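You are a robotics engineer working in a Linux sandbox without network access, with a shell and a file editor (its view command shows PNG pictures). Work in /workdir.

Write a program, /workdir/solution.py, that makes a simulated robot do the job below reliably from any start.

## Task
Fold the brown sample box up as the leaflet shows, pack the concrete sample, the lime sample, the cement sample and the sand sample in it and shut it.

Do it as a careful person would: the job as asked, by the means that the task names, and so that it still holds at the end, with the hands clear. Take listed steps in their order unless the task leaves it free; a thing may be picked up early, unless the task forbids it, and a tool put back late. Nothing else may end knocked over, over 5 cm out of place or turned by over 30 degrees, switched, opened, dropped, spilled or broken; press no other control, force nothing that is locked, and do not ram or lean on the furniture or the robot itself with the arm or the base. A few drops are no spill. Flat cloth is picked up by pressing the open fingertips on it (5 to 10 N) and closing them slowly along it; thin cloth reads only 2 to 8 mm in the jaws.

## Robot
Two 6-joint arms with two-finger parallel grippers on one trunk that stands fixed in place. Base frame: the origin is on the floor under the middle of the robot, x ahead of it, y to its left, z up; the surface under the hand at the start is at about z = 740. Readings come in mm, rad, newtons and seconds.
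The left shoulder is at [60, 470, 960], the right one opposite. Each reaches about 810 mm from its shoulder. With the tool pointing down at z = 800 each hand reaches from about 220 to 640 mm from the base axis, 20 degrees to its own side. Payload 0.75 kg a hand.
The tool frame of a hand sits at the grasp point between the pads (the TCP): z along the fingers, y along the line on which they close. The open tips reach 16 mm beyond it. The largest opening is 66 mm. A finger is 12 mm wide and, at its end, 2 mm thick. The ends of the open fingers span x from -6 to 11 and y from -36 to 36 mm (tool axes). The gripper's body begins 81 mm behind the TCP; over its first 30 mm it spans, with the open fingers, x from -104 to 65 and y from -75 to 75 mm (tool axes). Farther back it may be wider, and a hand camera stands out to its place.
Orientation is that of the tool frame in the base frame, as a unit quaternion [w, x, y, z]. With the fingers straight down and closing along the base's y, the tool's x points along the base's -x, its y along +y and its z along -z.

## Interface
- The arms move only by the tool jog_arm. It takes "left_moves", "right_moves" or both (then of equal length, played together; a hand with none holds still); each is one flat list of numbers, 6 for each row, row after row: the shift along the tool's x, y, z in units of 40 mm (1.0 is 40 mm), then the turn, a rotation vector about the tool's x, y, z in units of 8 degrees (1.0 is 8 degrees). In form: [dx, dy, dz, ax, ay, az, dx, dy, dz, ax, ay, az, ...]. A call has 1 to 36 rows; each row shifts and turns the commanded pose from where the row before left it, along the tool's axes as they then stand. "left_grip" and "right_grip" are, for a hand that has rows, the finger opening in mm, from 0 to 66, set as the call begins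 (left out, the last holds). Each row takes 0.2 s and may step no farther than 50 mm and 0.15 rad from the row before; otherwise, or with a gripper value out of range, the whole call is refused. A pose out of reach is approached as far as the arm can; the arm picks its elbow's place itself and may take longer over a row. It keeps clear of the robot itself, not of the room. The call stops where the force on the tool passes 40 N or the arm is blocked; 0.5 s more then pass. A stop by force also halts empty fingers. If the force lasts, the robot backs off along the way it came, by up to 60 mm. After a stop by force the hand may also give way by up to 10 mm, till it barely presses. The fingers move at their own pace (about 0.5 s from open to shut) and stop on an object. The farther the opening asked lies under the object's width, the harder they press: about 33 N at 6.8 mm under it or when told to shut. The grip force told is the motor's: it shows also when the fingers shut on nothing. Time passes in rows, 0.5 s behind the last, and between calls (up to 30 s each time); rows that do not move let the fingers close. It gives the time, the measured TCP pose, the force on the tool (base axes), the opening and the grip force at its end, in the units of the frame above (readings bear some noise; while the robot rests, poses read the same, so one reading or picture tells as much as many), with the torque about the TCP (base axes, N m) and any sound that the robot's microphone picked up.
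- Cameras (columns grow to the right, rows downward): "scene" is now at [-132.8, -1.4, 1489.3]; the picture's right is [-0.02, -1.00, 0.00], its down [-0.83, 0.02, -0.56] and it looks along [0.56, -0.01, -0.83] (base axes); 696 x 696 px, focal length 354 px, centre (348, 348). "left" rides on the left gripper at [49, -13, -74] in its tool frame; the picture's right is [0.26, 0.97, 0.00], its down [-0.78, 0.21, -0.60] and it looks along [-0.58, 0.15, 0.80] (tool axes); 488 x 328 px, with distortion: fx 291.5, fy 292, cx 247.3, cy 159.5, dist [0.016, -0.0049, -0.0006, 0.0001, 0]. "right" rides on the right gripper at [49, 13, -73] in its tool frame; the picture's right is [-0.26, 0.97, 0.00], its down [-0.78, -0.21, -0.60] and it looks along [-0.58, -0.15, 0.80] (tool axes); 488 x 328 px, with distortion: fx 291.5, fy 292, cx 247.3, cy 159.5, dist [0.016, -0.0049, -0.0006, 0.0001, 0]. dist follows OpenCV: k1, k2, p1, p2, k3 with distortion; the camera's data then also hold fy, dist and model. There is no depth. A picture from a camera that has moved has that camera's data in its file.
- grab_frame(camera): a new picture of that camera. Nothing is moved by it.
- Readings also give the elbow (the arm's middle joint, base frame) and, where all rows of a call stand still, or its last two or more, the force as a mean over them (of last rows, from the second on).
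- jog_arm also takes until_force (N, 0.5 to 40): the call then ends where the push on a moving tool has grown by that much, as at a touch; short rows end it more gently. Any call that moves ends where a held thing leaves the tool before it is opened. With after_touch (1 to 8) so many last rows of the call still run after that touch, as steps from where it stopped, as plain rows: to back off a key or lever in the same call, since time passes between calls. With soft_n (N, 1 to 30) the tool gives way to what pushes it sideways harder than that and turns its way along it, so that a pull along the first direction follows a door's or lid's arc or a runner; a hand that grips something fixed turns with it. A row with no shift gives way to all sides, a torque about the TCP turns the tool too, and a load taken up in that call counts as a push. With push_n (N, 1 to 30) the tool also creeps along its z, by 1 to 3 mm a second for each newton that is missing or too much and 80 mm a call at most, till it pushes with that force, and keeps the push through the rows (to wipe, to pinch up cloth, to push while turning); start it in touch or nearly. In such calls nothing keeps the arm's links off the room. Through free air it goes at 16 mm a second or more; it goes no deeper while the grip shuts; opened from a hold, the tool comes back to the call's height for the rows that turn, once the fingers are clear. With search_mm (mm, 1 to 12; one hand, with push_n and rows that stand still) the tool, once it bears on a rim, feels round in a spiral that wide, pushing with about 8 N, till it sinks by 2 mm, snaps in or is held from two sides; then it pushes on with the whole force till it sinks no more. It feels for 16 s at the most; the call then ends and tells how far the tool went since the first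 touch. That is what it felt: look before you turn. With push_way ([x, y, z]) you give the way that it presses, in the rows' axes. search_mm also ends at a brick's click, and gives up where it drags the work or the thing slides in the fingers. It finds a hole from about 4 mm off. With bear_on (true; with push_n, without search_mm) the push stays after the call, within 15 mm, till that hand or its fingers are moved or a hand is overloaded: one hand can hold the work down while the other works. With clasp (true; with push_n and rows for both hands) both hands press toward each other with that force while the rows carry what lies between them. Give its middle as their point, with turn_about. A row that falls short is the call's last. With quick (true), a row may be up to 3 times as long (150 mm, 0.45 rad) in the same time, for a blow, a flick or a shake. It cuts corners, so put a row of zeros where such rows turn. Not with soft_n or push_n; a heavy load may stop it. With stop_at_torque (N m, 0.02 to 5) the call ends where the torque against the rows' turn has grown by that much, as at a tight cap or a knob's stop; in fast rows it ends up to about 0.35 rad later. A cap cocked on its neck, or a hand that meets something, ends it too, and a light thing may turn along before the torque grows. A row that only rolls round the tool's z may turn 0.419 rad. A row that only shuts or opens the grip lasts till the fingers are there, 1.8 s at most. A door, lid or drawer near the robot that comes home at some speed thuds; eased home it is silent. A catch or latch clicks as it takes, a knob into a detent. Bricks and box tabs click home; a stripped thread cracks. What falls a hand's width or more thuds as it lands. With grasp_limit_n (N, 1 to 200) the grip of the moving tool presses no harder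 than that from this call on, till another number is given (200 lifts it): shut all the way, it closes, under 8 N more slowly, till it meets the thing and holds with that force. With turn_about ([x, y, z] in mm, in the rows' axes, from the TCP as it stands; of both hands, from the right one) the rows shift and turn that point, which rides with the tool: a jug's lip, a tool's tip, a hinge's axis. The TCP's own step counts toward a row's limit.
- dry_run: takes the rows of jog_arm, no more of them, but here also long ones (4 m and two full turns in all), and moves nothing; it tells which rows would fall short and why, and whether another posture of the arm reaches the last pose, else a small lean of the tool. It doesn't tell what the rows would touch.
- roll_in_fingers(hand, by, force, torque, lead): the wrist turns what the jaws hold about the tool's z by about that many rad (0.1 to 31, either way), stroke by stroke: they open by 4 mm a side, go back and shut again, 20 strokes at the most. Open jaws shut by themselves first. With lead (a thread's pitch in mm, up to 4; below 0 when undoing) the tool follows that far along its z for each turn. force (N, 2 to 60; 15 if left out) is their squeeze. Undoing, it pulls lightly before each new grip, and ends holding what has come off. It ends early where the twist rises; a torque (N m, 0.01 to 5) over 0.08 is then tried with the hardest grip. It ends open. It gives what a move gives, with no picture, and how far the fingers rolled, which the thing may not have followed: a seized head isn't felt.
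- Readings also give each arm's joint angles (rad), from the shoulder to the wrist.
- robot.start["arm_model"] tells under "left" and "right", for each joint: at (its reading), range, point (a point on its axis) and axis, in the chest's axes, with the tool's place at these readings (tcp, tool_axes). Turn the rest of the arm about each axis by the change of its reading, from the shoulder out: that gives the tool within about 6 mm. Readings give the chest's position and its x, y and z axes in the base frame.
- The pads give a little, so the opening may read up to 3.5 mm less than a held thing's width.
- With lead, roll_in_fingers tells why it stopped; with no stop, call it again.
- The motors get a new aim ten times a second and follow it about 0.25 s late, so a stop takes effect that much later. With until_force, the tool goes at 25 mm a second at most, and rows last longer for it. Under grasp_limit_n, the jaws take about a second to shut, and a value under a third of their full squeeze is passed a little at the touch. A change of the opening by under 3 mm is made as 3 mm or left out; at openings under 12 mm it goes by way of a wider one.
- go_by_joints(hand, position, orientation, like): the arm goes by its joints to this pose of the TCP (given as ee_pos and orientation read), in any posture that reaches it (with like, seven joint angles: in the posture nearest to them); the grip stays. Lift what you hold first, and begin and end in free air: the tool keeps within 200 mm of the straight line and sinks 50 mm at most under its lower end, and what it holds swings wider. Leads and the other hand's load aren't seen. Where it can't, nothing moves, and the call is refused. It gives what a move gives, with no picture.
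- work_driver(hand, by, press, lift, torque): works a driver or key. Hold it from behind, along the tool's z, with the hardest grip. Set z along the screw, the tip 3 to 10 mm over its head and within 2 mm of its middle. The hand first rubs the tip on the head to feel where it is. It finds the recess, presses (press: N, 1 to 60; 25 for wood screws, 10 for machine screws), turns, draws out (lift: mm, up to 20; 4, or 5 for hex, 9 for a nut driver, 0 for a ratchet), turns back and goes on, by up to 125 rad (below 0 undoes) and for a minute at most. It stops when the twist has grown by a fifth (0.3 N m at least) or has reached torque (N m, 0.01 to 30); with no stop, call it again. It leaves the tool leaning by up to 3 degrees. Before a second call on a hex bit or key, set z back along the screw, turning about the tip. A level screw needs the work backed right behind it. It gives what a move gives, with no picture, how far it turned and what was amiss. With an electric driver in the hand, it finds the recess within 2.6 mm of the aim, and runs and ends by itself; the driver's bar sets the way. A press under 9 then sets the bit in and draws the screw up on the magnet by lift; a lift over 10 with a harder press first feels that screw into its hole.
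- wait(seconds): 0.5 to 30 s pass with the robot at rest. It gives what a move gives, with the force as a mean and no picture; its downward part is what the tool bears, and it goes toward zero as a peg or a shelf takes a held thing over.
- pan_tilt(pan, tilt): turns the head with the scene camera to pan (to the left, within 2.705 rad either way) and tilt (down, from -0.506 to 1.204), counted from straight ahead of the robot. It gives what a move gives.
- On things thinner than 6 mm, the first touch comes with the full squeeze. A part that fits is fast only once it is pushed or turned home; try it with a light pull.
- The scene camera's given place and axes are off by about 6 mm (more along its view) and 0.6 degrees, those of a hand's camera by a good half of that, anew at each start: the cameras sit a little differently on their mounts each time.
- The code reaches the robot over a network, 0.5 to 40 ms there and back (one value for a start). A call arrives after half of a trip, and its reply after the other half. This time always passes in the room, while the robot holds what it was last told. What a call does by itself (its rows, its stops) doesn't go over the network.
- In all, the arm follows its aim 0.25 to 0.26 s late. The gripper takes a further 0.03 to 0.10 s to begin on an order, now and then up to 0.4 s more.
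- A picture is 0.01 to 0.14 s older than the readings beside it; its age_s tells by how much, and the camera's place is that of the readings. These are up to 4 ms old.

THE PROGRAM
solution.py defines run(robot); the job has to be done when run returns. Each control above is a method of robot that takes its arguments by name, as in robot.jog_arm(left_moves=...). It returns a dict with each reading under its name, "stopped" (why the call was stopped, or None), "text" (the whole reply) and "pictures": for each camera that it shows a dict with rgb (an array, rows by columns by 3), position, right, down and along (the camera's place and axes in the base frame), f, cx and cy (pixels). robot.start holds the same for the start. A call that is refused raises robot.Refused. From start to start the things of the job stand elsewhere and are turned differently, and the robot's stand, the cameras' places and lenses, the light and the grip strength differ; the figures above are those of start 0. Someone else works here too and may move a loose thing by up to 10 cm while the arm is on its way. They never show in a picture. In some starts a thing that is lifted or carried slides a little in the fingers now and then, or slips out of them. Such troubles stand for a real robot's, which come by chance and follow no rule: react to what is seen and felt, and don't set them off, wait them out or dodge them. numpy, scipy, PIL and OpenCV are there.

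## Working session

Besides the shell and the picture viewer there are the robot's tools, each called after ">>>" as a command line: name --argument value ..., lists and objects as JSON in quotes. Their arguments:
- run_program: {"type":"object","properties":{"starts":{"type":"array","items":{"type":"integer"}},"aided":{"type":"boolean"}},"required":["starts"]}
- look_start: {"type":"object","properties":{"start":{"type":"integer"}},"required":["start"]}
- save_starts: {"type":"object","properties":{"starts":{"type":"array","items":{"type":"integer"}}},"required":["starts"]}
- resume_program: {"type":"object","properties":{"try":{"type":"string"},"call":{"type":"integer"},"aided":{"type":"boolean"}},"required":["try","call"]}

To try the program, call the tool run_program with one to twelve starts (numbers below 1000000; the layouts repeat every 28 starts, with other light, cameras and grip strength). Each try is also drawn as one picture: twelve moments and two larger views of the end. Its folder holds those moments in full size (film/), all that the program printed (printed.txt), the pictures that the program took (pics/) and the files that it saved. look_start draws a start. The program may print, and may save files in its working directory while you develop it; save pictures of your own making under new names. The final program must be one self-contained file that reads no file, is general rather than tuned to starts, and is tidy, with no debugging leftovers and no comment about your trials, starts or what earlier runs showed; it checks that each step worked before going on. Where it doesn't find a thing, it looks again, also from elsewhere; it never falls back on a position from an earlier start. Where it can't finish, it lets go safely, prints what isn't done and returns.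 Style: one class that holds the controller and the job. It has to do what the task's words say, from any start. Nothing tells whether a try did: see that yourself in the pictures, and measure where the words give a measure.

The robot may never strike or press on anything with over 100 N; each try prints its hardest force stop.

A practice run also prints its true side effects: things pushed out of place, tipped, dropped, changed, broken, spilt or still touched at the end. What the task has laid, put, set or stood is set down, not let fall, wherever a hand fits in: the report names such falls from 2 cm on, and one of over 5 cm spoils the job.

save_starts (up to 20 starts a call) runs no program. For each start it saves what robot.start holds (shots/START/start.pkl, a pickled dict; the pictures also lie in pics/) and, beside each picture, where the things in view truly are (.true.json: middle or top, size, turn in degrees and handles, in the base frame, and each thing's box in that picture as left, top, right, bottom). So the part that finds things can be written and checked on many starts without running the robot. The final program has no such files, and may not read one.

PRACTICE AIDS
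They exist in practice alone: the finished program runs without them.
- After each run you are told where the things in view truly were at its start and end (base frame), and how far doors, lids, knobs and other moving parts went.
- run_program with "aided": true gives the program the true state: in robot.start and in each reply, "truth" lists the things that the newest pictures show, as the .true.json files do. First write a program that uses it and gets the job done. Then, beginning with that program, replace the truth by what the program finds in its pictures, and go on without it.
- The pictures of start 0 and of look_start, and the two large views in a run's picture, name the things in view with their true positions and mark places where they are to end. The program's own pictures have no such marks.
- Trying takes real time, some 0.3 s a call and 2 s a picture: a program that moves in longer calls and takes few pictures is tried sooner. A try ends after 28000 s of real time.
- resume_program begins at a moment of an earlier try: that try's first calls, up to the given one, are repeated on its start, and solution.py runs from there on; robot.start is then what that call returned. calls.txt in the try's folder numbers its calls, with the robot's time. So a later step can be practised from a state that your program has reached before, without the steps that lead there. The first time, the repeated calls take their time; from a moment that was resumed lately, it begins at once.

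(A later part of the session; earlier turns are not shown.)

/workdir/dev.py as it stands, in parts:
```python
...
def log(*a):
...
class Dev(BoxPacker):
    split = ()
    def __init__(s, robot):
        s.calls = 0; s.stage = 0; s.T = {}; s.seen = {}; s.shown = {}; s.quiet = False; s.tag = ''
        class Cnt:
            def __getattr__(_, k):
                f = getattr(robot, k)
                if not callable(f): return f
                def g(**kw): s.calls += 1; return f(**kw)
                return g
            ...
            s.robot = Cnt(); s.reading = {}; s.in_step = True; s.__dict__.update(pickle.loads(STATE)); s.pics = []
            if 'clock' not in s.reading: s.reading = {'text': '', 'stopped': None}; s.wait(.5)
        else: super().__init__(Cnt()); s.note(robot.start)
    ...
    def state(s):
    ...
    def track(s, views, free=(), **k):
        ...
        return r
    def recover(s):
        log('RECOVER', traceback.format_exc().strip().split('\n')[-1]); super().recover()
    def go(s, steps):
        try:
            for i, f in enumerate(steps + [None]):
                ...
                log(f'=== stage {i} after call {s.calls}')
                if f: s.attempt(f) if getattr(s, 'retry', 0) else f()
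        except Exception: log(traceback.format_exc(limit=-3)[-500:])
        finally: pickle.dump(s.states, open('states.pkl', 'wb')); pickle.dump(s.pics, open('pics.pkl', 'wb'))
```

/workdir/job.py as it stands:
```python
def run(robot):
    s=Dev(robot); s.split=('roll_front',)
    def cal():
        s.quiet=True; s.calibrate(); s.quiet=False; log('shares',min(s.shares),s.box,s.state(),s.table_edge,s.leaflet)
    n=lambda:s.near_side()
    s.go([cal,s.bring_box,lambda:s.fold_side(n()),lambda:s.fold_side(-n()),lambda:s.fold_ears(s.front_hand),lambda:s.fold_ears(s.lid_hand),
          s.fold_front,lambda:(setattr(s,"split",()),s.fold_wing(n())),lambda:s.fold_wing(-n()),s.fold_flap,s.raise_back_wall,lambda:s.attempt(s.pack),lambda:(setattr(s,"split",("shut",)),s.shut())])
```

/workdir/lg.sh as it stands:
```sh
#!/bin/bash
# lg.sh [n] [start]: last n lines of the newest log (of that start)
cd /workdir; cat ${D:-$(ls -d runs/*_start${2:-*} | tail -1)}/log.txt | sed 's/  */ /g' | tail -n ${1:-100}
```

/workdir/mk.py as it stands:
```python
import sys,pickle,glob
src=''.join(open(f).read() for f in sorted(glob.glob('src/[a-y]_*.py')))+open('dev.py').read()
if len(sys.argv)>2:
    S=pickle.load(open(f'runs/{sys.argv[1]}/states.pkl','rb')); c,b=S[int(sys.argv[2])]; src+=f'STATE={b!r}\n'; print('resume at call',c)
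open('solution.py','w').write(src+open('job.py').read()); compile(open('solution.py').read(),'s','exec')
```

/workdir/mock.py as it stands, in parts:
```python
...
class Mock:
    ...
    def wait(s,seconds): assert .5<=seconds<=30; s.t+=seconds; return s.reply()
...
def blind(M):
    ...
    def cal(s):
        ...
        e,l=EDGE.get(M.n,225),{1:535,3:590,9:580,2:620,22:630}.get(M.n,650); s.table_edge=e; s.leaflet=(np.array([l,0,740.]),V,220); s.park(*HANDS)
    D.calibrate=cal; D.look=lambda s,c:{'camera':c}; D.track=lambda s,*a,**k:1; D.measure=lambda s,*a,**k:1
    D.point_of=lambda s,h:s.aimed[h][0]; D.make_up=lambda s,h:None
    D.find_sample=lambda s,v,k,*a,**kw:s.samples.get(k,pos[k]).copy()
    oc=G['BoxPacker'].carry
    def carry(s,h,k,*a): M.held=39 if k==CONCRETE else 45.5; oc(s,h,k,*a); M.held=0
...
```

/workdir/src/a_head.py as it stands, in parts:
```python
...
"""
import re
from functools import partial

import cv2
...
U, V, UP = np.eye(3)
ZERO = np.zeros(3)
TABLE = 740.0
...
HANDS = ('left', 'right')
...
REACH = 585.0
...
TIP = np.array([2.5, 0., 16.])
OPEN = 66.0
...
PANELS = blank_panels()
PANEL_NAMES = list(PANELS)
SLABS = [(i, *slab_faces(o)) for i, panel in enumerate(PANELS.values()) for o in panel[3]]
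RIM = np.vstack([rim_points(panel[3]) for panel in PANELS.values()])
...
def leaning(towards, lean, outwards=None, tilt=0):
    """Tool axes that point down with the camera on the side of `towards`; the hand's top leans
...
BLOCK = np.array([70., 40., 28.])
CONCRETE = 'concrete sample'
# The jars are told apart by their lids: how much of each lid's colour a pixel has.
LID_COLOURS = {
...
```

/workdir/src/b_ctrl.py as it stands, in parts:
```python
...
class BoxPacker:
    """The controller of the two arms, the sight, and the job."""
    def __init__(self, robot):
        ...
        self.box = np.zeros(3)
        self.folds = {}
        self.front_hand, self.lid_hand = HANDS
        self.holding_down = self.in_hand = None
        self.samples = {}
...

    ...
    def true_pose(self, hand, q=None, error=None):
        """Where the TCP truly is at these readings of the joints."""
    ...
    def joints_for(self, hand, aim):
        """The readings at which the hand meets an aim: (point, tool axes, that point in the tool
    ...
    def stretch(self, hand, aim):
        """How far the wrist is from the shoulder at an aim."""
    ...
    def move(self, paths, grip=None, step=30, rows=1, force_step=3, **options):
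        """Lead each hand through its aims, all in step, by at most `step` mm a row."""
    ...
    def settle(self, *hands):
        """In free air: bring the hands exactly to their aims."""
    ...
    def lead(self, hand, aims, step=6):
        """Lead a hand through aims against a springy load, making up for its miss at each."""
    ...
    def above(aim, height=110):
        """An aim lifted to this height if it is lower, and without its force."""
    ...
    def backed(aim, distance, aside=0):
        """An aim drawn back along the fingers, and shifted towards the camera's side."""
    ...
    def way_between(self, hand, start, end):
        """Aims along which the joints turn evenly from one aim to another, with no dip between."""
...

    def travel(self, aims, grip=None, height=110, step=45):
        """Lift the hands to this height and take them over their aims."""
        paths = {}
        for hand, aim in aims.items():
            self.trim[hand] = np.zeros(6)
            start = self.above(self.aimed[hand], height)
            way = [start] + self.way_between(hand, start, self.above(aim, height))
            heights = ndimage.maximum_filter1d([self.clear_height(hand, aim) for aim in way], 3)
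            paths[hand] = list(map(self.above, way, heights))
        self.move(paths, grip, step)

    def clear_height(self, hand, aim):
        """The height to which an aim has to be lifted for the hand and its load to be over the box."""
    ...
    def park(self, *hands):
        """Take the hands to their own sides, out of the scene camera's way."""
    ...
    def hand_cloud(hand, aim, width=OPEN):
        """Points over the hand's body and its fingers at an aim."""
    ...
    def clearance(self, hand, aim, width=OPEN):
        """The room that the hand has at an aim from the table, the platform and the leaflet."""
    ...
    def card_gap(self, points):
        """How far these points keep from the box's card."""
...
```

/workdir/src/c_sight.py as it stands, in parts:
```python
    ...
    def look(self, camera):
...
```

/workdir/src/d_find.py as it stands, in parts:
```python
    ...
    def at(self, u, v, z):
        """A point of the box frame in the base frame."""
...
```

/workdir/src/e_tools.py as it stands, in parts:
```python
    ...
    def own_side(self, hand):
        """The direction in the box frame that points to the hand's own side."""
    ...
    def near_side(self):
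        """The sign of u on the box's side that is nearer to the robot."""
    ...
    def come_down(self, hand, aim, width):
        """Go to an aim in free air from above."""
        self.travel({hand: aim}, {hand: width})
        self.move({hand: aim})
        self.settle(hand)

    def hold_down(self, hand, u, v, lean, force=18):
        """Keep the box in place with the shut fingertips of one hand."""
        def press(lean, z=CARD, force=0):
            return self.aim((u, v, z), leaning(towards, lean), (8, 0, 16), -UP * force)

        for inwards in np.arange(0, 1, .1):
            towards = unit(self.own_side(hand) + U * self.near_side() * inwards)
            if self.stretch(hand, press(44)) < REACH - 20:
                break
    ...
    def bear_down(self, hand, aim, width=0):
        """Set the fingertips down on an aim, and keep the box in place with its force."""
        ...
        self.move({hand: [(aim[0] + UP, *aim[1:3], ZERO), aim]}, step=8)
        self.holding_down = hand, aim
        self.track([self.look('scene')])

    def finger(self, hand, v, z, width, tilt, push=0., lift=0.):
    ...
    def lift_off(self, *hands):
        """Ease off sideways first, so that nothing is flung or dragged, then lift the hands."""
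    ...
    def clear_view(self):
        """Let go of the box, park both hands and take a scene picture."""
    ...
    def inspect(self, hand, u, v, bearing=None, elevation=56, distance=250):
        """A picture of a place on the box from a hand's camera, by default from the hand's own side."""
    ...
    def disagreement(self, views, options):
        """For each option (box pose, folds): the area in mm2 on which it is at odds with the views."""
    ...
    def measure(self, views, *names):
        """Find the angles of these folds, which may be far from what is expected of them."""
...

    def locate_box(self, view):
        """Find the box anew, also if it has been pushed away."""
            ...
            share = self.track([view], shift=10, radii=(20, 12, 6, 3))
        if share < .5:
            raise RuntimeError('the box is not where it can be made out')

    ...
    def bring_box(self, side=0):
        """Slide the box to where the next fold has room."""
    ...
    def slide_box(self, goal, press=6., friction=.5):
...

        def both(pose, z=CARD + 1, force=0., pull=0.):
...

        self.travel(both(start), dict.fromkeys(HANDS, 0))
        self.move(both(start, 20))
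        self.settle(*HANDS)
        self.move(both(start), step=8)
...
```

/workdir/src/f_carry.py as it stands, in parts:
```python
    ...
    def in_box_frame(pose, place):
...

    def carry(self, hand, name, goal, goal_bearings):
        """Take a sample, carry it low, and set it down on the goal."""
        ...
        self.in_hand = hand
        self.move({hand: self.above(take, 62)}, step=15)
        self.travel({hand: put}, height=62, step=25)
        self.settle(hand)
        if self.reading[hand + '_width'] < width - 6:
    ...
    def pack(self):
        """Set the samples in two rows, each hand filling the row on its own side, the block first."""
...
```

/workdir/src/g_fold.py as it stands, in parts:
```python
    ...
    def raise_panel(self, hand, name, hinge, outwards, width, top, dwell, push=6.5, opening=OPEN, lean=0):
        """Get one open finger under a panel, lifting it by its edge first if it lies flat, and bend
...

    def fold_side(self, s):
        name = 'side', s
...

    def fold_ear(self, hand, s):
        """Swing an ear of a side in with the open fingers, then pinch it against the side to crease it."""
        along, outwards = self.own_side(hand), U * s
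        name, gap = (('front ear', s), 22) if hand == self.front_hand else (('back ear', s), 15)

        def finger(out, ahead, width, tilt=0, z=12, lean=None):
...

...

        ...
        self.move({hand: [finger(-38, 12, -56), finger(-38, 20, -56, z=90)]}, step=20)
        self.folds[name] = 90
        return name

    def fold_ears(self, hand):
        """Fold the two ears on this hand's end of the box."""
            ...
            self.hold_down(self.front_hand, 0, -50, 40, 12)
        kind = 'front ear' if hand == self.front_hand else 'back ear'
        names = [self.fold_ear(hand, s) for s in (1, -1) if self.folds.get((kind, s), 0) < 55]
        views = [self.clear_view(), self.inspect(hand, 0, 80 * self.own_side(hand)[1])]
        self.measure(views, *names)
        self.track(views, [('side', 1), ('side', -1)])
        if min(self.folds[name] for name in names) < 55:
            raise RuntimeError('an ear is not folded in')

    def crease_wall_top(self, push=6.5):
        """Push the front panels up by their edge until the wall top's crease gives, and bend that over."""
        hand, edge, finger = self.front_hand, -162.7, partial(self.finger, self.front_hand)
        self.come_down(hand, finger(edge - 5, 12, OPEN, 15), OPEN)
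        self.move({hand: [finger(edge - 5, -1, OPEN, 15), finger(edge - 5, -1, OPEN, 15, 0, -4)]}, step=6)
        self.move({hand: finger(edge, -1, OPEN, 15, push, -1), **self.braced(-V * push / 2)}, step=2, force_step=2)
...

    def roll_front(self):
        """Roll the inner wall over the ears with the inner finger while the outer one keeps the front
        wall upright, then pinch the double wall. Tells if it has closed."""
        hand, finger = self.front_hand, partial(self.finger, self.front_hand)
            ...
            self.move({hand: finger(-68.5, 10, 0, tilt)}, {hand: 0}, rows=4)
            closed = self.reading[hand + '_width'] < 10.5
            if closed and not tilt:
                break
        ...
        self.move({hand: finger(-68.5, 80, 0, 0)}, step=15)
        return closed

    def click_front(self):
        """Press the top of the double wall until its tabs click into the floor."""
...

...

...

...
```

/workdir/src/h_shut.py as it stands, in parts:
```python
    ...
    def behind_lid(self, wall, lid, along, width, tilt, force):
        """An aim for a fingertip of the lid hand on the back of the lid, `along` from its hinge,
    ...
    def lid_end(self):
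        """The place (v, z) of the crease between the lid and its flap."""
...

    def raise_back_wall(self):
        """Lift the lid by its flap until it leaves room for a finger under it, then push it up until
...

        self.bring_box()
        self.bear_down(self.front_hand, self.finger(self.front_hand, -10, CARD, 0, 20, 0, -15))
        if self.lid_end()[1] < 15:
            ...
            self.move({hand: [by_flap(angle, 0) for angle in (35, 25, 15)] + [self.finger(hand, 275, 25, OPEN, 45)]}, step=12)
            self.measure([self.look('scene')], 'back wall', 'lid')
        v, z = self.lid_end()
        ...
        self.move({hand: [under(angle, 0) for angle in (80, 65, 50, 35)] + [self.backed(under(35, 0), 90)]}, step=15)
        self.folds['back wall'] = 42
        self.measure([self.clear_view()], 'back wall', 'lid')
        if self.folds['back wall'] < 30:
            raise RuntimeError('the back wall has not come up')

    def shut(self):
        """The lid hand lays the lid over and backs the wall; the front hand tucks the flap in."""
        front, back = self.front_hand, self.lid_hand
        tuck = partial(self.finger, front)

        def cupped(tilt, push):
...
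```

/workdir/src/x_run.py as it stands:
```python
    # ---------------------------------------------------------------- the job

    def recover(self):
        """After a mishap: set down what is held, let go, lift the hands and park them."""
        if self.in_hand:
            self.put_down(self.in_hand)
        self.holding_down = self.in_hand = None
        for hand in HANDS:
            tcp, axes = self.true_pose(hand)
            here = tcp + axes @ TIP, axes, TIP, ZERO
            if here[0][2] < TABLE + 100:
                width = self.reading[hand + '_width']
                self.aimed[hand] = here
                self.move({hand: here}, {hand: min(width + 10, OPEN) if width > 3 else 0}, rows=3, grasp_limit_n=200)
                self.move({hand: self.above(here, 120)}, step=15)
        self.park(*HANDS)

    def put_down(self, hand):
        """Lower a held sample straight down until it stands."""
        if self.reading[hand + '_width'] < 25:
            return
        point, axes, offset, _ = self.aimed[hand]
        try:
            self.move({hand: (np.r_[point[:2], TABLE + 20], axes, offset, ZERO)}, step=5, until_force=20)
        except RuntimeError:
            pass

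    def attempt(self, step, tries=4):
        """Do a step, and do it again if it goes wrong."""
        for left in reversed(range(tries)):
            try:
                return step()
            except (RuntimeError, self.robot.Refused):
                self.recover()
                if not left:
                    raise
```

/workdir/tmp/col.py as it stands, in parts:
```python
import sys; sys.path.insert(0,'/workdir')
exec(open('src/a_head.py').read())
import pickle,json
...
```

View /workdir/tmp/m.png

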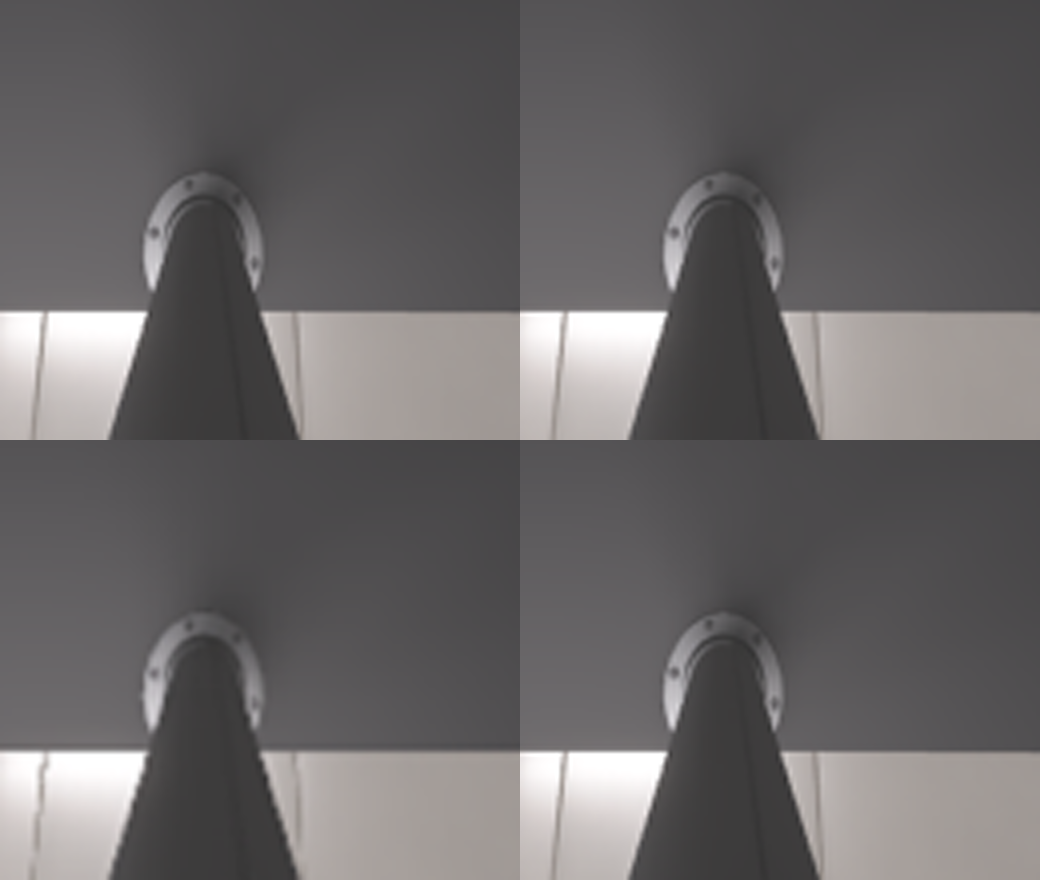

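```bash
cd /workdir && python3 - <<'E'
p='src/h_shut.py'; s=open(p).read()
a=s.index("    def shut(self)")
s=s[:a]+'''    def cupped(self, tilt, push):
        """The lid hand's aim with its outer fingertip behind the back wall; the less it is tilted,
        the lower its inner fingertip holds the lid."""
        return self.finger(self.lid_hand, 72, 38, OPEN, tilt, push, -3)

    def lay_lid_over(self):
        """Push the lid up and over with the inner finger until the outer one backs the wall."""
        hand, wall, bend = self.lid_hand, self.folds['back wall'], max(self.folds.get('lid', 0), 0)
        self.come_down(hand, self.finger(hand, self.lid_end()[0] + 85, 90, -70, 45), OPEN)
        way = [self.behind_lid(angle, angle * 1.1 + bend, 105, -70, 45, 1)
               for angle in np.linspace(wall - 10, 90, 6) if angle + bend < 100]
        way += [self.behind_lid(91, lid, along, -70, 45, 3) for lid, along in ((108, 100), (112, 58), (125, 58), (138, 58))
                if lid > 90 + bend]
        self.move({hand: way}, step=10)
        self.lead(hand, [self.cupped(tilt, 2) for tilt in (42, 34, 28, 24, 24)])
        self.folds.update({'back wall': 90, 'lid': 70})
        self.track([self.look('scene')], ['lid'])

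    def tuck_flap(self):
        """Bend the flap in past the front wall, lower it into the box, and press the lid flush."""
        front, back, finger = self.front_hand, self.lid_hand, partial(self.finger, self.front_hand)

        def tuck(v, z, push=0, lift=0):
            return finger(v, z, -32, 62, push, lift)

        self.move({front: [finger(-68, 46, -30, 56), tuck(-75, 54), tuck(-100, 60), tuck(-95, 80)]}, step=12)
        self.holding_down = None
        self.settle(front)
        self.move({front: [tuck(-72, 75), tuck(-69, 70, 2), tuck(-63, 67, 5), tuck(-58, 66, 6)],
                   back: [self.cupped(23, push) for push in (2, 3, 6, 7)]}, step=3, force_step=1.5)
        self.move({front: [tuck(-58, z, 6, -3) for z in (60, 55, 50)],
                   back: [self.cupped(tilt, 7) for tilt in (19, 15, 12)]}, step=3)
        self.move({front: tuck(-66, 50), back: self.cupped(12, 1)}, step=3, force_step=2)
        self.move({front: [tuck(-90, 52), finger(-90, 85, -32, 50), finger(-48, 85, 0, 45)]}, {front: 0}, step=12)
        self.settle(front)
        self.lead(front, [finger(-48, z, 0, 45, 0, -3) for z in (58, 50, 47.5, 47.5)])
        self.wait(20)
        self.move({back: [self.finger(back, 82, 42, OPEN, 14), self.finger(back, 100, 100, OPEN, 14)]}, step=10)
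        self.lift_off(front)
        self.folds.update({'back wall': 88, 'lid': 92, 'flap': 88})

    def shut(self):
        self.locate_box(self.clear_view())
        self.bear_down(self.front_hand, self.finger(self.front_hand, -68, 46, -30, 56, 0, -10), 30)
        self.lay_lid_over()
        self.tuck_flap()
        self.wait(10)
        views = [self.clear_view(), self.inspect(self.front_hand, 0, 0, 180 + 20 * self.near_side() - self.box[2], 45)]
        self.track(views, ['back wall', 'lid'])
        self.park(*HANDS)
'''
open(p,'w').write(s)
E
sed -i 's/("shut",)/("tuck_flap",)/' job.py; python3 mk.py;  N=1 python3 mock.py 17 0; python3 mk.py 050_start17 12
```

```text
17 t=866 {'9lead hands': 6, '9raise_panel hands': 5, '12bear_down q4': '0.86/-1.6', '12tuck_flap q4': '0.98/-1.7', '12travel room': 0} === stage 13 after call 462
0 t=904 {'9lead hands': 5, '9raise_panel hands': 6, '12bear_down q4': '0.86/1.6', '12tuck_flap q4': '0.98/1.7', '12travel room': 0} === stage 13 after call 499
resume at call 592
```

>>> resume_program --try "050_start17" --call 592 --aided true

```text
start 17: the program ran to its end; ended at 1095 s after 32 calls; force stops 1, the hardest at 40 N; side effects: parcel back is still touched; parcel lid is still touched; picture: runs/052_start17/film.png
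truly, at the start (base frame, mm): brown sample box middle [391.0, 48.0, 741.0], turned 176.0 degrees; concrete sample middle [378.0, -331.0, 754.0], turned 176.0 degrees; brown sample box inside top [391.0, 46.0, 743.0], turned 176.0 degrees; lime sample middle [557.0, 234.0, 756.0], turned 34.0 degrees; cement sample middle [508.0, -288.0, 756.0], turned -67.0 degrees; sand sample middle [570.0, 377.0, 756.0], turned -175.0 degrees; brown sample box lid middle [377.0, -133.0, 741.0], turned to 0.0 degrees (shut 90.0, open 0.0); brown sample box lid flap middle [371.0, -216.0, 741.0], turned to 0.0 degrees (shut 90.0, open 0.0); brown sample box wall top middle [400.0, 166.0, 741.0], turned to -0.0 degrees (shut 90.0, open 0.0); brown sample box inner wall middle [402.0, 190.0, 741.0], turned to 0.0 degrees (shut 90.0, open 0.0); brown sample box front wall middle [398.0, 141.0, 741.0], turned to -0.0 degrees (shut 90.0, open 0.0); brown sample box left lid wing middle [480.0, -143.0, 741.0], turned to 0.0 degrees (shut 90.0, open 0.0); brown sample box right front ear middle [285.0, 152.0, 741.0], turned to -0.0 degrees (shut 90.0, open 0.0); brown sample box right lid wing middle [274.0, -128.0, 741.0], turned to 0.0 degrees (shut 90.0, open 0.0); brown sample box back wall middle [384.0, -45.0, 741.0], turned to -0.0 degrees (shut 90.0, open 0.0); brown sample box left front ear middle [511.0, 135.0, 741.0], turned to -0.0 degrees (shut 90.0, open 0.0)
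truly, at the end (base frame, mm): brown sample box wall top middle [402.0, 130.0, 784.0], turned to 91.2 degrees (shut 90.0, open 0.0); brown sample box lid middle [402.0, 56.0, 797.0], turned to 79.1 degrees (shut 90.0, open 0.0); brown sample box back wall middle [402.0, -10.0, 763.0], turned to 90.0 degrees (shut 90.0, open 0.0); brown sample box left lid wing middle [487.0, 62.0, 782.0], turned to 96.2 degrees (shut 90.0, open 0.0); brown sample box right lid wing middle [314.0, 61.0, 782.0], turned to 87.2 degrees (shut 90.0, open 0.0); brown sample box left side middle [494.0, 62.0, 763.0], turned to 89.3 degrees (shut 90.0, open 0.0); brown sample box right side middle [310.0, 61.0, 763.0], turned to 89.3 degrees (shut 90.0, open 0.0); leaflet middle [771.0, -97.0, 873.0], turned -91.0 degrees
truly, parts that move: brown sample box lid turns from 90 (shut) to 0 (open) degrees: 0 at the start, 0 to 79.1 on the way, 79.1 at the end; brown sample box lid flap turns from 90 (shut) to 0 (open) degrees: 0 at the start, 0 to 106.3 on the way, 95.9 at the end; brown sample box wall top turns from 90 (shut) to 0 (open) degrees: -0 at the start, -0 to 91.4 on the way, 91.2 at the end; brown sample box inner wall turns from 90 (shut) to 0 (open) degrees: 0 at the start, 0 to 87.6 on the way, 87.6 at the end; brown sample box front wall turns from 90 (shut) to 0 (open) degrees: -0 at the start, -0 to -0 on the way, -0 at the end; brown sample box left lid wing turns from 90 (shut) to 0 (open) degrees: 0 at the start, 0 to 96.2 on the way, 96.2 at the end; brown sample box right front ear turns from 90 (shut) to 0 (open) degrees: -0 at the start, -0 to -0 on the way, -0 at the end; brown sample box right lid wing turns from 90 (shut) to 0 (open) degrees: 0 at the start, 0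 to 87.2 on the way, 87.2 at the end
```

```bash
cd /workdir && ./lg.sh 200 | grep -v "carry" | tail -n +5 | cut -c1-150
```

```text
[1078] lay_lid_over r(6,24,83)e(6,-5,-2)F(5,6,6) lid=51 bw=91 W+=86 
[1079] lead r(5,72,33)e(5,0,-5)F(7,7,4) lid=55 
[1079] lead r(2,72,36)e(2,0,-2)F(8,9,2) lid=62 
[1080] lead r(-1,72,38)e(-1,0,0)F(8,9,2) lid=66 
[1081] lead r(-2,72,39)e(-2,0,1)F(9,12,4) lid=69 
[1081] lead r(-2,72,39)e(-2,0,1)F(-2,1,8) 
track ['scene'] 1.01 [399.2 63.8 181.4] lid=70 
[1083] tuck_flap l(-4,-69,45)e(-4,-1,-1)w30 fl=58 
[1084] tuck_flap l(-2,-75,53)e(-2,0,-1)w30 
[1085] tuck_flap l(0,-100,58)e(0,0,-2)w30 lid=70 
[1086] tuck_flap l(0,-96,78)e(0,-1,-2)w30 
[1090] tuck_flap l(-2,-71,78)e(-2,1,3)w30 r(0,71,38)e(0,-1,0)F(6,7,2) 
[1090] tuck_flap l(-2,-67,75)e(-2,2,5)w30F(4,-6,3) r(-1,71,39)e(-1,-1,1)F(2,5,2) fl=73 
[1092] tuck_flap l(-1,-61,72)e(-1,2,5)w29F(6,-13,8) r(1,68,38)e(1,-4,0)F(0,10,1) fl=105 
[1092] tuck_flap l(-3,-60,72)e(-3,-2,6)w30F(8,-19,11) r(-2,70,38)e(-2,-2,0)F(0,14,3) 
[1093] tuck_flap l(-5,-57,71)e(-5,1,11)w27F(9,-21,21) r(-3,72,38)e(-3,0,0)F(8,21,4) lid=73 
[1094] tuck_flap l(-5,-57,70)e(-5,1,15)w25F(9,-22,26) r(-4,73,39)e(-4,1,1)F(10,25,6) fl=106 lid=76 
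[1095] tuck_flap l(-10,-79,65)e(0,0,0)w29 r(-10,47,63)e(0,0,0) fl=96 lid=79 stopped in row 2 (left hand): the force on the tool passed its limit at 40
Traceback (most recent call last):
 File "solution.py", line 1539, in move
 try: super().move(paths, *a, **k)
 ~~~~~~~~~~~~^^^^^^^^^^^^^^^^
 File "solution.py", line 363, in move
 self.jog(goals, options)
 ~~~~~~~~^^^^^^^^^^^^^^^^
 File "solution.py", line 395, in jog
 raise RuntimeError(stop)
RuntimeError: stopped in row 2 (left hand): the force on the tool passed its limit at 40 N (the readings are from after the stop); the commanded pose 
```

```bash
cd /workdir && python3 - <<'E'
p='src/h_shut.py'; s=open(p).read()
s=s.replace("return finger(v, z, -32, 62, push, lift)","return finger(v, z, -38, 62, push, lift)")
s=s.replace("""[finger(-68, 46, -30, 56), tuck(-75, 54), tuck(-100, 60), tuck(-95, 80)]}, step=12)
        self.holding_down = None
        self.settle(front)
        self.move({front: [tuck(-72, 75), tuck(-69, 70, 2), tuck(-63, 67, 5), tuck(-58, 66, 6)],
                   back: [self.cupped(23, push) for push in (2, 3, 6, 7)]}""","""[finger(-68, 46, -36, 56), tuck(-75, 54), tuck(-100, 60), tuck(-95, 82), tuck(-74, 74)]}, step=12)
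        self.holding_down = None
        self.settle(front)
        self.move({front: [tuck(-69, 69, 2), tuck(-63, 66, 5), tuck(-58, 66, 6)],
                   back: [self.cupped(23, push) for push in (3, 6, 7)]}""")
s=s.replace("self.finger(self.front_hand, -68, 46, -30, 56, 0, -10), 30)","self.finger(self.front_hand, -68, 46, -36, 56, 0, -10), 36)")
s=s.replace("for z in (60, 55, 50)]","for z in (61, 56, 52)]").replace("tuck(-66, 50), back","tuck(-66, 52), back").replace("tuck(-90, 52), finger(-90, 85, -32, 50)","tuck(-90, 54), finger(-90, 85, -38, 50)")
s=s.replace("180 + 20 * self.near_side() - self.box[2], 45)","-90 + 40 * self.near_side(), 40)")
open(p,'w').write(s)
E
python3 mk.py;  N=1 python3 mock.py 17; python3 mk.py 050_start17 12
```

```text
17 t=852 {'9lead hands': 6, '9raise_panel hands': 5, '12bear_down q4': '0.87/-1.6', '12tuck_flap q4': '0.98/-1.7'} Traceback (most recent call last):
  File "<string>", line 901, in inspect
  File "<string>", line 451, in travel
  File "<string>", line 437, in way_between
RuntimeError: the left hand cannot reach [326. 152. 855.]

resume at call 592
```

>>> resume_program --try "050_start17" --call 592 --aided true

```text
start 17: the program ran to its end; ended at 1169 s after 55 calls; force stops 0; side effects: none; picture: runs/053_start17/film.png
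truly, at the start (base frame, mm): brown sample box middle [391.0, 48.0, 741.0], turned 176.0 degrees; concrete sample middle [378.0, -331.0, 754.0], turned 176.0 degrees; brown sample box inside top [391.0, 46.0, 743.0], turned 176.0 degrees; lime sample middle [557.0, 234.0, 756.0], turned 34.0 degrees; cement sample middle [508.0, -288.0, 756.0], turned -67.0 degrees; sand sample middle [570.0, 377.0, 756.0], turned -175.0 degrees; brown sample box lid middle [377.0, -133.0, 741.0], turned to 0.0 degrees (shut 90.0, open 0.0); brown sample box lid flap middle [371.0, -216.0, 741.0], turned to 0.0 degrees (shut 90.0, open 0.0); brown sample box wall top middle [400.0, 166.0, 741.0], turned to -0.0 degrees (shut 90.0, open 0.0); brown sample box inner wall middle [402.0, 190.0, 741.0], turned to 0.0 degrees (shut 90.0, open 0.0); brown sample box front wall middle [398.0, 141.0, 741.0], turned to -0.0 degrees (shut 90.0, open 0.0); brown sample box left lid wing middle [480.0, -143.0, 741.0], turned to 0.0 degrees (shut 90.0, open 0.0); brown sample box right front ear middle [285.0, 152.0, 741.0], turned to -0.0 degrees (shut 90.0, open 0.0); brown sample box right lid wing middle [274.0, -128.0, 741.0], turned to 0.0 degrees (shut 90.0, open 0.0); brown sample box back wall middle [384.0, -45.0, 741.0], turned to -0.0 degrees (shut 90.0, open 0.0); brown sample box left front ear middle [511.0, 135.0, 741.0], turned to -0.0 degrees (shut 90.0, open 0.0)
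truly, at the end (base frame, mm): brown sample box middle [396.0, 65.0, 741.0], turned -179.0 degrees; brown sample box wall top middle [395.0, 133.0, 784.0], turned to 91.1 degrees (shut 90.0, open 0.0); brown sample box right front ear middle [331.0, 132.0, 763.0], turned to 89.5 degrees (shut 90.0, open 0.0); brown sample box front wall middle [395.0, 137.0, 763.0], turned to 89.3 degrees (shut 90.0, open 0.0); brown sample box inner wall middle [395.0, 130.0, 763.0], turned to 87.9 degrees (shut 90.0, open 0.0); brown sample box lid flap middle [395.0, 125.0, 766.0], turned to 86.2 degrees (shut 90.0, open 0.0)
truly, parts that move: brown sample box lid turns from 90 (shut) to 0 (open) degrees: 0 at the start, 0 to 93.4 on the way, 93.4 at the end; brown sample box lid flap turns from 90 (shut) to 0 (open) degrees: 0 at the start, 0 to 119.6 on the way, 86.2 at the end; brown sample box wall top turns from 90 (shut) to 0 (open) degrees: -0 at the start, -0 to 91.4 on the way, 91.1 at the end; brown sample box inner wall turns from 90 (shut) to 0 (open) degrees: 0 at the start, 0 to 87.9 on the way, 87.9 at the end; brown sample box front wall turns from 90 (shut) to 0 (open) degrees: -0 at the start, -0 to 89.3 on the way, 89.3 at the end; brown sample box left lid wing turns from 90 (shut) to 0 (open) degrees: 0 at the start, 0 to 96.2 on the way, 96.2 at the end; brown sample box right front ear turns from 90 (shut) to 0 (open) degrees: -0 at the start, -0 to 89.5 on the way, 89.5 at the end; brown sample box right lid wing turns from 90 (shut) to 0 (open) degrees: 0 at the start, 0 to 87.4 on the way, 87.4 at the end
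```

```bash
cd /workdir && ./lg.sh 200 | grep -v "carry" | tail -n +10 | cut -c1-150
```

```text
[1082] lead r(-2,72,40)e(-2,0,2)F(6,9,6) 
track ['scene'] 1.01 [398.9 64. 181.3] lid=71 
[1083] tuck_flap l(-2,-68,46)e(-2,0,0)w36 
[1084] tuck_flap l(0,-75,54)e(0,0,0)w36 fl=57 
[1085] tuck_flap l(1,-100,59)e(1,0,-1)w36 
[1086] tuck_flap l(0,-96,80)e(0,-1,-2)w36 
[1087] tuck_flap l(-1,-76,73)e(-1,-2,-1)w36 fl=59 
settle fl=60 
[1089] tuck_flap l(1,-67,70)e(1,2,1)w36F(4,-5,4) r(-1,70,39)e(-1,-2,1)F(6,12,3) fl=78 lid=70 
[1090] tuck_flap l(3,-60,68)e(3,3,2)w36F(4,-11,4) r(0,67,39)e(0,-5,1)F(0,10,2) fl=111 
[1091] tuck_flap l(1,-60,66)e(1,-2,0)w36F(6,-16,4) r(0,67,39)e(0,-5,1)F(4,16,4) fl=113 
[1092] tuck_flap l(3,-60,57)e(3,-2,-4)w36F(4,-11,4) r(1,67,38)e(1,-5,0)F(6,18,3) fl=115 lid=73 
[1093] tuck_flap l(4,-61,51)e(4,-3,-5)w36F(1,-12,2) r(1,66,39)e(1,-6,1)F(6,20,5) fl=118 lid=76 
[1094] tuck_flap l(5,-61,45)e(5,-3,-7)w36F(4,-13,3) r(0,65,40)e(0,-7,2)F(7,22,5) fl=120 lid=79 W+=87 
[1095] tuck_flap l(2,-68,48)e(2,-2,-4)w36 r(-1,67,40)e(-1,-5,2)F(1,2,3) fl=94 lid=82 
[1096] tuck_flap l(3,-87,54)e(3,3,0)w0 fl=95 
[1098] tuck_flap l(0,-89,85)e(0,1,0)w0 
[1099] tuck_flap l(1,-47,85)e(1,1,0)w0 
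[1102] lead l(2,-52,52)e(2,-4,-6)w0F(0,-1,4) fl=91 lid=88 
[1103] lead l(0,-49,49)e(0,-1,-1)w0F(4,-5,4) fl=90 lid=89 
[1104] lead l(-1,-48,48)e(-1,0,0)w0F(5,-3,4) fl=90 lid=90 
[1104] lead l(-1,-48,48)e(-1,0,1)w0F(1,0,2) 
wait20 
[1126] tuck_flap r(-6,87,37)e(-6,5,-5) fl=86 lid=93 
[1128] tuck_flap r(-5,106,96)e(-5,6,-4) 
[1129] lift_off l(-2,-44,77)e(-2,4,5)w0 
wait10 
track ['scene', 'left'] 1.00 [398.4 66.1 180.9] back wall=87 lid=91 box(396,65,-179.0,t0) bw=87 
=== stage 13 after call 647
```

```bash
cd /workdir && python3 - <<'E'
import re
def edit(p,*pairs):
    s=open(p).read()
    for a,b in pairs:
        assert a in s,(p,a); s=s.replace(a,b)
    open(p,'w').write(s)
edit('src/b_ctrl.py',
('''    def travel(self, aims, grip=None, height=110, step=45):
        """Lift the hands to this height and take them over their aims."""
        paths = {}
        for hand, aim in aims.items():
            self.trim[hand] = np.zeros(6)
            start = self.above(self.aimed[hand], height)
            way = [start] + self.way_between(hand, start, self.above(aim, height))
            heights = ndimage.maximum_filter1d([self.clear_height(hand, aim) for aim in way], 3)
            paths[hand] = list(map(self.above, way, heights))
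        self.move(paths, grip, step)
''','''    def route(self, hand, aims, height):
        """The way from where the hand is to over these aims, at this height or as the box demands."""
        way = [self.above(self.aimed[hand], height)]
        for aim in aims:
            way += self.way_between(hand, way[-1], self.above(aim, height))
        return list(map(self.above, way, ndimage.maximum_filter1d([self.clear_height(hand, aim) for aim in way], 3)))

    def travel(self, aims, grip=None, height=110):
        """Lift the hands and take them over their aims."""
        self.trim.update({hand: np.zeros(6) for hand in aims})
        self.move({hand: self.route(hand, [aim], height) for hand, aim in aims.items()}, grip, step=45)
'''),
("        self.folds = {}\n","        self.folds = {}\n        self.folding = []\n"))
edit('src/e_tools.py',
('''        self.travel({hand: aim}, {hand: width})
        self.move({hand: aim})
        self.settle(hand)
''','''        self.travel({hand: aim}, {hand: width})
        if not self.holding_down:
            self.confirm_box()
        self.move({hand: aim})
        self.settle(hand)

    def confirm_box(self, tolerance=4):
        """Make sure that the box still lies where it was last seen."""
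        before = self.box.copy()
        if self.track([self.look('scene')]) < .6 or abs((self.box - before) * [1, 1, 2]).max() > tolerance:
            raise RuntimeError('the box has moved')
'''),
("""        self.holding_down = hand, aim
        self.track([self.look('scene')])
""","""        self.holding_down = hand, aim
        self.confirm_box(8)
"""),
("""        self.travel(both(start), dict.fromkeys(HANDS, 0))
""","""        self.travel(both(start), dict.fromkeys(HANDS, 0))
        self.confirm_box(8)
"""))
edit('src/f_carry.py',
('''    def carry(self, hand, name, goal, goal_bearings):''','''    def low_route(self, hand, put):
        """The lowest way for a load to an aim: straight, or past one side of the raised lid."""
        routes = [self.route(hand, [put], CARRY_HEIGHT)]
        v = min(self.in_box_frame(self.box, self.aimed[hand][0])[1], 260)
        for u in (165, -165) if v > 70 else ():
            stops = [(self.at(u, v, CARRY_HEIGHT), *self.aimed[hand][1:]), (self.at(u, 70, CARRY_HEIGHT), *put[1:])]
            if all(self.joints_for(hand, stop) is not None and self.stretch(hand, stop) < REACH
                   and self.clearance(hand, stop) > 25 and stop[0][0] > self.table_edge + 40 for stop in stops):
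                routes.append(self.route(hand, stops + [put], CARRY_HEIGHT))
        return min(routes, key=lambda route: max(aim[0][2] for aim in route) + len(route))

    def carry(self, hand, name, goal, goal_bearings):'''),
("""        self.move({hand: self.above(take, 62)}, step=15)
        self.travel({hand: put}, height=62, step=25)
""","""        self.move({hand: self.above(take, CARRY_HEIGHT)}, step=15)
        self.trim[hand] = np.zeros(6)
        self.move({hand: self.low_route(hand, put)}, step=25)
"""))
edit('src/a_head.py',("CONCRETE = 'concrete sample'\n","CARRY_HEIGHT = 62\nCONCRETE = 'concrete sample'\n"),
("PANEL_NAMES = list(PANELS)\n","FRONT = ['front wall', 'wall top', 'inner wall']\n"))
s=open('src/g_fold.py').read()
a=s.index("    def fold_side(self, s):"); b=s.index("    def fold_ear(self")
s=s[:a]+'''    def fold_side(self, far):
        """Raise the near (-1) or the far (1) side."""
        s = -far * self.near_side()
        name, = self.folding = [('side', s)]
        self.bring_box(far)
        self.hold_down(self.lid_hand, -50 * s, 10, 38)
        self.raise_panel(self.front_hand, name, (91.5 * s, 0), U * s, 44, 144, 30)
        self.folds[name] = 83
        self.check_folds(self.front_hand, 40 * s, -20, 78)

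    def check_folds(self, hand, u, v, least, elevation=56):
        """Look at the folds being made, with a hand's camera aimed at this place too."""
        self.locate_box(scene := self.clear_view())
        self.measure([scene, self.inspect(hand, u, v, elevation=elevation)], *self.folding)
        if min(self.folds[name] for name in self.folding) < least:
            raise RuntimeError('the card has sprung back too far')

'''+s[b:]
a=s.index("        self.bring_box()\n        if hand == self.front_hand:"); b=s.index("    def crease_wall_top")
s=s[:a]+'''        kind = 'front ear' if hand == self.front_hand else 'back ear'
        self.folding = [(kind, 1), (kind, -1)]
        self.bring_box()
        if hand == self.front_hand:
            self.hold_down(self.lid_hand, 0, 100, 38, 12)
        else:
            self.hold_down(self.front_hand, 0, -50, 40, 12)
        for name in self.folding:
            if self.folds.get(name, 0) < 60:
                self.fold_ear(hand, name)
        self.check_folds(hand, 0, 80 * self.own_side(hand)[1], 60)

'''+s[b:]
s=s.replace("def fold_ear(self, hand, s):","def fold_ear(self, hand, name):").replace("""        along, outwards = self.own_side(hand), U * s
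        name, gap = (('front ear', s), 22) if hand == self.front_hand else (('back ear', s), 15)
""","""        along, outwards, gap = self.own_side(hand), U * name[1], 22 if hand == self.front_hand else 15
""").replace("        self.folds[name] = 90\n        return name\n","        self.folds[name] = 90\n")
a=s.index("    def click_front(self)")
s=s[:a]+'''    def see_front(self, views):
        """Find how far the front wall has got, starting from the shapes that it takes on its way."""
        shapes = [dict(zip(FRONT, angles)) for angles in
                  ((0, 0, 0), (0, 25, 0), (0, 48, 0), (0, 0, 45), (25, 0, 0), (25, 48, 0), (44, 0, 0), (44, 48, 0),
                   (50, 48, 28), (50, 48, 55), (90, 90, 90))]
        self.folds.update(shapes[self.disagreement(views, [(self.box, self.folds | shape) for shape in shapes]).argmin()])
        self.track(views, [] if self.folds['inner wall'] == 90 else FRONT)

    def fold_front(self):
        """Raise the front wall and roll its top and the inner wall over the ears."""
        self.folding = FRONT
        self.bring_box()
        if self.folds.get('inner wall') == 90:
            return
        self.hold_down(self.lid_hand, 0, 55, 44)
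        if self.folds.get('wall top', 0) < 15 and self.folds.get('front wall', 0) < 15:
            self.crease_wall_top()
            self.see_front([self.look('scene')])
            if sum(self.folds[name] for name in FRONT) < 30:
                raise RuntimeError('the finger slips off the edge of the card')
        if self.folds['front wall'] < 35:
            self.raise_panel(self.front_hand, 'front wall', (0, -71.6), -V, 45, 78, 1)
            self.see_front([self.look('scene')])
            if self.folds['front wall'] < 25:
                raise RuntimeError('the front wall has not come up')
        self.roll_front()
        self.see_front([self.clear_view()])
        if self.folds['inner wall'] < 90:
            raise RuntimeError('the inner wall has sprung out')

    def click_front(self):
        """Press the top of the double wall, then over each of its two tabs, until both have clicked into the floor."""
        hand = self.front_hand

        def press(u, z, force=0):
            return self.aim((u, -66, z), leaning(-V, 0), TIP, -UP * force)

        self.locate_box(self.clear_view())
        for u in (0, 40, -40):
            self.come_down(hand, press(u, 58), 40)
            self.move({hand: press(u, 47)}, step=5)
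            for force in (5, 10, 15, 20):
                self.move({hand: press(u, 46, force)}, rows=2)
            self.move({hand: [press(u, 47), press(u, 90)]})
            if self.clicks >= 2:
                return
        raise RuntimeError('the tabs have not clicked')

    def fold_wing(self, far):
        """Raise the lid's near (-1) or far (1) wing."""
        s = -far * self.near_side()
        name, = self.folding = [('wing', s)]
        self.bring_box(far)
        self.hold_down(self.front_hand, -35 * s, 166, 44)
        self.raise_panel(self.lid_hand, name, (87 * s, 188), U * s, 36.5, 170, 1, 8.5)
        self.folds[name] = 90
        self.check_folds(self.lid_hand, 40 * s, 190, 80)

    def fold_flap(self):
        self.folding = ['flap']
        self.bring_box()
        self.hold_down(self.front_hand, -10 * self.near_side(), 185, 44)
        self.raise_panel(self.lid_hand, 'flap', (10 * self.near_side(), 247.8), V, 34.2, 105, 1, 12, 26, 14)
        self.folds['flap'] = 60
        self.check_folds(self.lid_hand, 0, 230, 45, 75)
'''
s=s.replace("""        wall upright, then pinch the double wall. Tells if it has closed.""","""        wall upright, then pinch the double wall.""").replace("""            closed = self.reading[hand + '_width'] < 10.5
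            if closed and not tilt:""","""            if self.reading[hand + '_width'] < 10.5 and not tilt:""").replace("        return closed\n","")
open('src/g_fold.py','w').write(s)
edit('src/h_shut.py',
("""        self.bring_box()
        self.bear_down(self.front_hand, self.finger(self.front_hand, -10""","""        self.folding = ['back wall', 'lid']
        self.bring_box()
        self.bear_down(self.front_hand, self.finger(self.front_hand, -10"""),
("""    def shut(self):
        self.locate_box(self.clear_view())
""","""    def shut(self):
        """Shut the lid, and see that it stays so."""
        if self.folds['back wall'] < 30:
            self.raise_back_wall()
        if self.folds['back wall'] > 75:
            return self.check_shut()
        self.pack()
"""),
("""        views = [self.clear_view(), self.inspect(self.front_hand, 0, 0, -90 + 40 * self.near_side(), 40)]
        self.track(views, ['back wall', 'lid'])
        self.park(*HANDS)
""","""        self.check_shut()

    def check_shut(self):
        self.see_lid([self.clear_view(), self.inspect(self.lid_hand, 0, 20, elevation=35)])
        self.park(*HANDS)
        if self.folds['back wall'] < 80 or self.folds['back wall'] + self.folds['lid'] < 174:
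            raise RuntimeError('the lid has not stayed shut')
"""),
("""    def raise_back_wall(self):""","""    def see_lid(self, views):
        \"\"\"Find the angles of the back wall and the lid, which may be far from what is expected of them.\"\"\"
        shapes = [{'back wall': wall, 'lid': lid} for wall in (0, 12, 26, 42, 56) for lid in (0, 14, 28, 42, 56)]
        shapes += [{'back wall': wall, 'lid': lid} for wall, lid in ((70, 70), (75, 90), (88, 78), (88, 92))]
        self.folds.update(shapes[self.disagreement(views, [(self.box, self.folds | shape) for shape in shapes]).argmin()])
        self.track(views, ['back wall', 'lid'])

    def raise_back_wall(self):"""),
("self.measure([self.look('scene')], 'back wall', 'lid')","self.see_lid([self.look('scene')])"),
("""        self.folds['back wall'] = 42
        self.measure([self.clear_view()], 'back wall', 'lid')""","""        self.folds['back wall'] = 42
        self.see_lid([self.clear_view()])"""))
open('src/x_run.py','w').write('''
    # ---------------------------------------------------------------- the job

    def let_go(self):
        """After a mishap: set down what is held, open the fingers, draw the hands back and park them."""
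        if self.in_hand and self.reading[self.in_hand + '_width'] > 25:
            point, axes, offset, _ = self.aimed[self.in_hand]
            with suppress(RuntimeError):
                self.move({self.in_hand: (np.r_[point[:2], TABLE + 20], axes, offset, ZERO)}, step=5, until_force=20)
        self.holding_down = self.in_hand = None
        for hand in HANDS:
            tcp, axes = self.true_pose(hand)
            here = self.aimed[hand] = tcp + axes @ TIP, axes, TIP, ZERO
            self.trim[hand] = np.zeros(6)
            if here[0][2] < TABLE + 100 or self.card_gap(self.hand_cloud(hand, here)) < 15:
                width = self.reading[hand + '_width']
                self.move({hand: here}, {hand: min(width + 10, OPEN) if width > 3 else 0}, rows=3, grasp_limit_n=200)
                self.move({hand: [self.backed(here, 45), self.above(self.backed(here, 45), 130)]}, step=15)
        self.park(*HANDS)

    def take_stock(self):
        """Find the box again, and how far the folds that were being made have got."""
        for _ in range(2 if self.folding else 0):
            scene = self.look('scene')
            self.locate_box(scene, .3)
            if self.folding == FRONT:
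                self.see_front([scene])
            elif 'lid' in self.folding:
                self.see_lid([scene])
            else:
                self.measure([scene], *self.folding)

    def attempt(self, step, tries=6):
        """Do a step; if it goes wrong, let go, look and do it again. Gives the last trouble if it never works."""
        troubles, trouble = (RuntimeError, ValueError, self.robot.Refused), None
        for _ in range(tries):
            try:
                if trouble:
                    self.let_go()
                    self.take_stock()
                step()
                return None
            except troubles as error:
                trouble = error
        with suppress(*troubles):
            self.let_go()
        return trouble

    def steps(self):
        """The job, in the leaflet's order."""
        return [('finding the flat box', self.calibrate),
                ('raising the near side', partial(self.fold_side, -1)),
                ('raising the far side', partial(self.fold_side, 1)),
                ('folding the front ears in', lambda: self.fold_ears(self.front_hand)),
                ('folding the back ears in', lambda: self.fold_ears(self.lid_hand)),
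                ('rolling the front wall over the ears', self.fold_front),
                ('clicking its tabs home', self.click_front),
                ('raising the near wing', partial(self.fold_wing, -1)),
                ('raising the far wing', partial(self.fold_wing, 1)),
                ('raising the flap', self.fold_flap),
                ('raising the back wall', self.raise_back_wall),
                ('packing the samples', self.pack),
                ('shutting the lid', self.shut)]

    def do_job(self):
        steps = self.steps()
        for i, (_, step) in enumerate(steps):
            if trouble := self.attempt(step):
                print(f'Stopped, as {trouble}. Not done: {", ".join(name for name, _ in steps[i:])}.')
                return
        print('The box is folded, packed and shut.')


def run(robot):
    BoxPacker(robot).do_job()
''')
edit('src/a_head.py',("import re\n","import re\nfrom contextlib import suppress\n"))
edit('src/e_tools.py',("def locate_box(self, view):","def locate_box(self, view, least=.5):"),("        if share < .5:\n","        if share < least:\n"))
edit('dev.py',("""    def recover(s):
        log('RECOVER', traceback.format_exc().strip().split('\\n')[-1]); super().recover()
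""",""),
("                if f: s.attempt(f) if getattr(s, 'retry', 0) else f()\n","""                def g():
                    try: s.quiet = i == 0; f()
                    except Exception as e: s.quiet = False; log('TROUBLE', ' < '.join(x.name for x in traceback.extract_tb(e.__traceback__)[:0:-1] if x.name not in ('move', 'jog'))[:90], repr(e)[:200]); raise
                    s.quiet = False
                    if i == 0: log('shares', min(s.shares), s.box, s.state(), s.table_edge, s.leaflet)
                if f and (t := s.attempt(g, s.tries)): log('GAVE UP', t); return
"""),("    split = ()\n","    split = (); tries = 3; folding = []\n"),
("            if 'clock' not in s.reading","            s.stage = globals().get('STAGE', s.stage)\n            if 'clock' not in s.reading"))
open('job.py','w').write('''def run(robot):
    s=Dev(robot); s.split=()
    s.go([f for _,f in s.steps()])
''')
E
sed -i "s/BoxPacker'\].carry/BoxPacker'].carry/; s/D.calibrate=cal;/D.calibrate=cal; D.confirm_box=lambda s,*a:None; D.see_front=lambda s,v:s.folds.update(zip(FRONT,[(0,48,0),(44,48,0),(90,90,90)][next(M.k)])); M.k=iter(range(3)); D.see_lid=lambda s,v:s.folds.update({'lid':s.folds.get('lid',0),'back wall':max(s.folds.get('back wall',0),12)}); D.note=lambda s,r:(G['BoxPacker'].note(s,r),setattr(s,'clicks',2));/" mock.py; python3 mk.py;  N=2 python3 mock.py 17 0 13 1
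```

```text
17 t=852 {'9lead hands': 6, '9raise_panel hands': 5, '12bear_down q4': '0.87/-1.6', '12tuck_flap q4': '0.98/-1.7'} wait10 
Traceback (most recent call last):
  File "<string>", line 901, in inspect
  File "<string>", line 451, in travel
  File "<string>", line 437, in way_between
RuntimeError: the left hand cannot reach [326. 152. 855.]

0 t=890 {'9lead hands': 5, '9raise_panel hands': 6, '12bear_down q4': '0.87/1.6', '12tuck_flap q4': '0.99/1.7', '12settle q4': '0.97/1.6'} wait10 
Traceback (most recent call last):
  File "<string>", line 901, in inspect
  File "<string>", line 451, in travel
  File "<string>", line 437, in way_between
RuntimeError: the right hand cannot reach [ 325. -153.  853.]

13 t=896 {'2settle hands': 8, '2lift_edge hands': 1, '2raise_panel hands': 1, '2lead hands': 3, '2travel hands': 6, '7come_down hands': 5, '7lift_edge hands': 1, '7raise_panel hands': 1, '7lead hands': 1, '7lift_off hands': 10, '7travel hands': 2, '9raise_panel hands': 3, '9lead hands': 1, '12tuck_flap q4': '0.98/-1.6'} wait10 
Traceback (most recent call last):
  File "<string>", line 901, in inspect
  File "<string>", line 451, in travel
  File "<string>", line 437, in way_between
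RuntimeError: the left hand cannot reach [349. 152. 855.]

1 t=943 {'1travel room': 0, '4fold_ear room': 2, '5settle room': 5, '5fold_ear room': 0, '9lead hands': 6, '9raise_panel hands': 5, '11travel room': 0, '12bear_down q4': '0.87/-1.6', '12tuck_flap q4': '0.98/-1.7'} wait10 
Traceback (most recent call last):
  File "<string>", line 901, in inspect
  File "<string>", line 451, in travel
  File "<string>", line 437, in way_between
RuntimeError: the left hand cannot reach [326. 152. 855.]
  File "<stdin>", line 192
    ""","""    def shut(self):
        ^^^^^^^^^^^^^^^^^^^^^^
SyntaxError: invalid syntax. Perhaps you forgot a comma?
```

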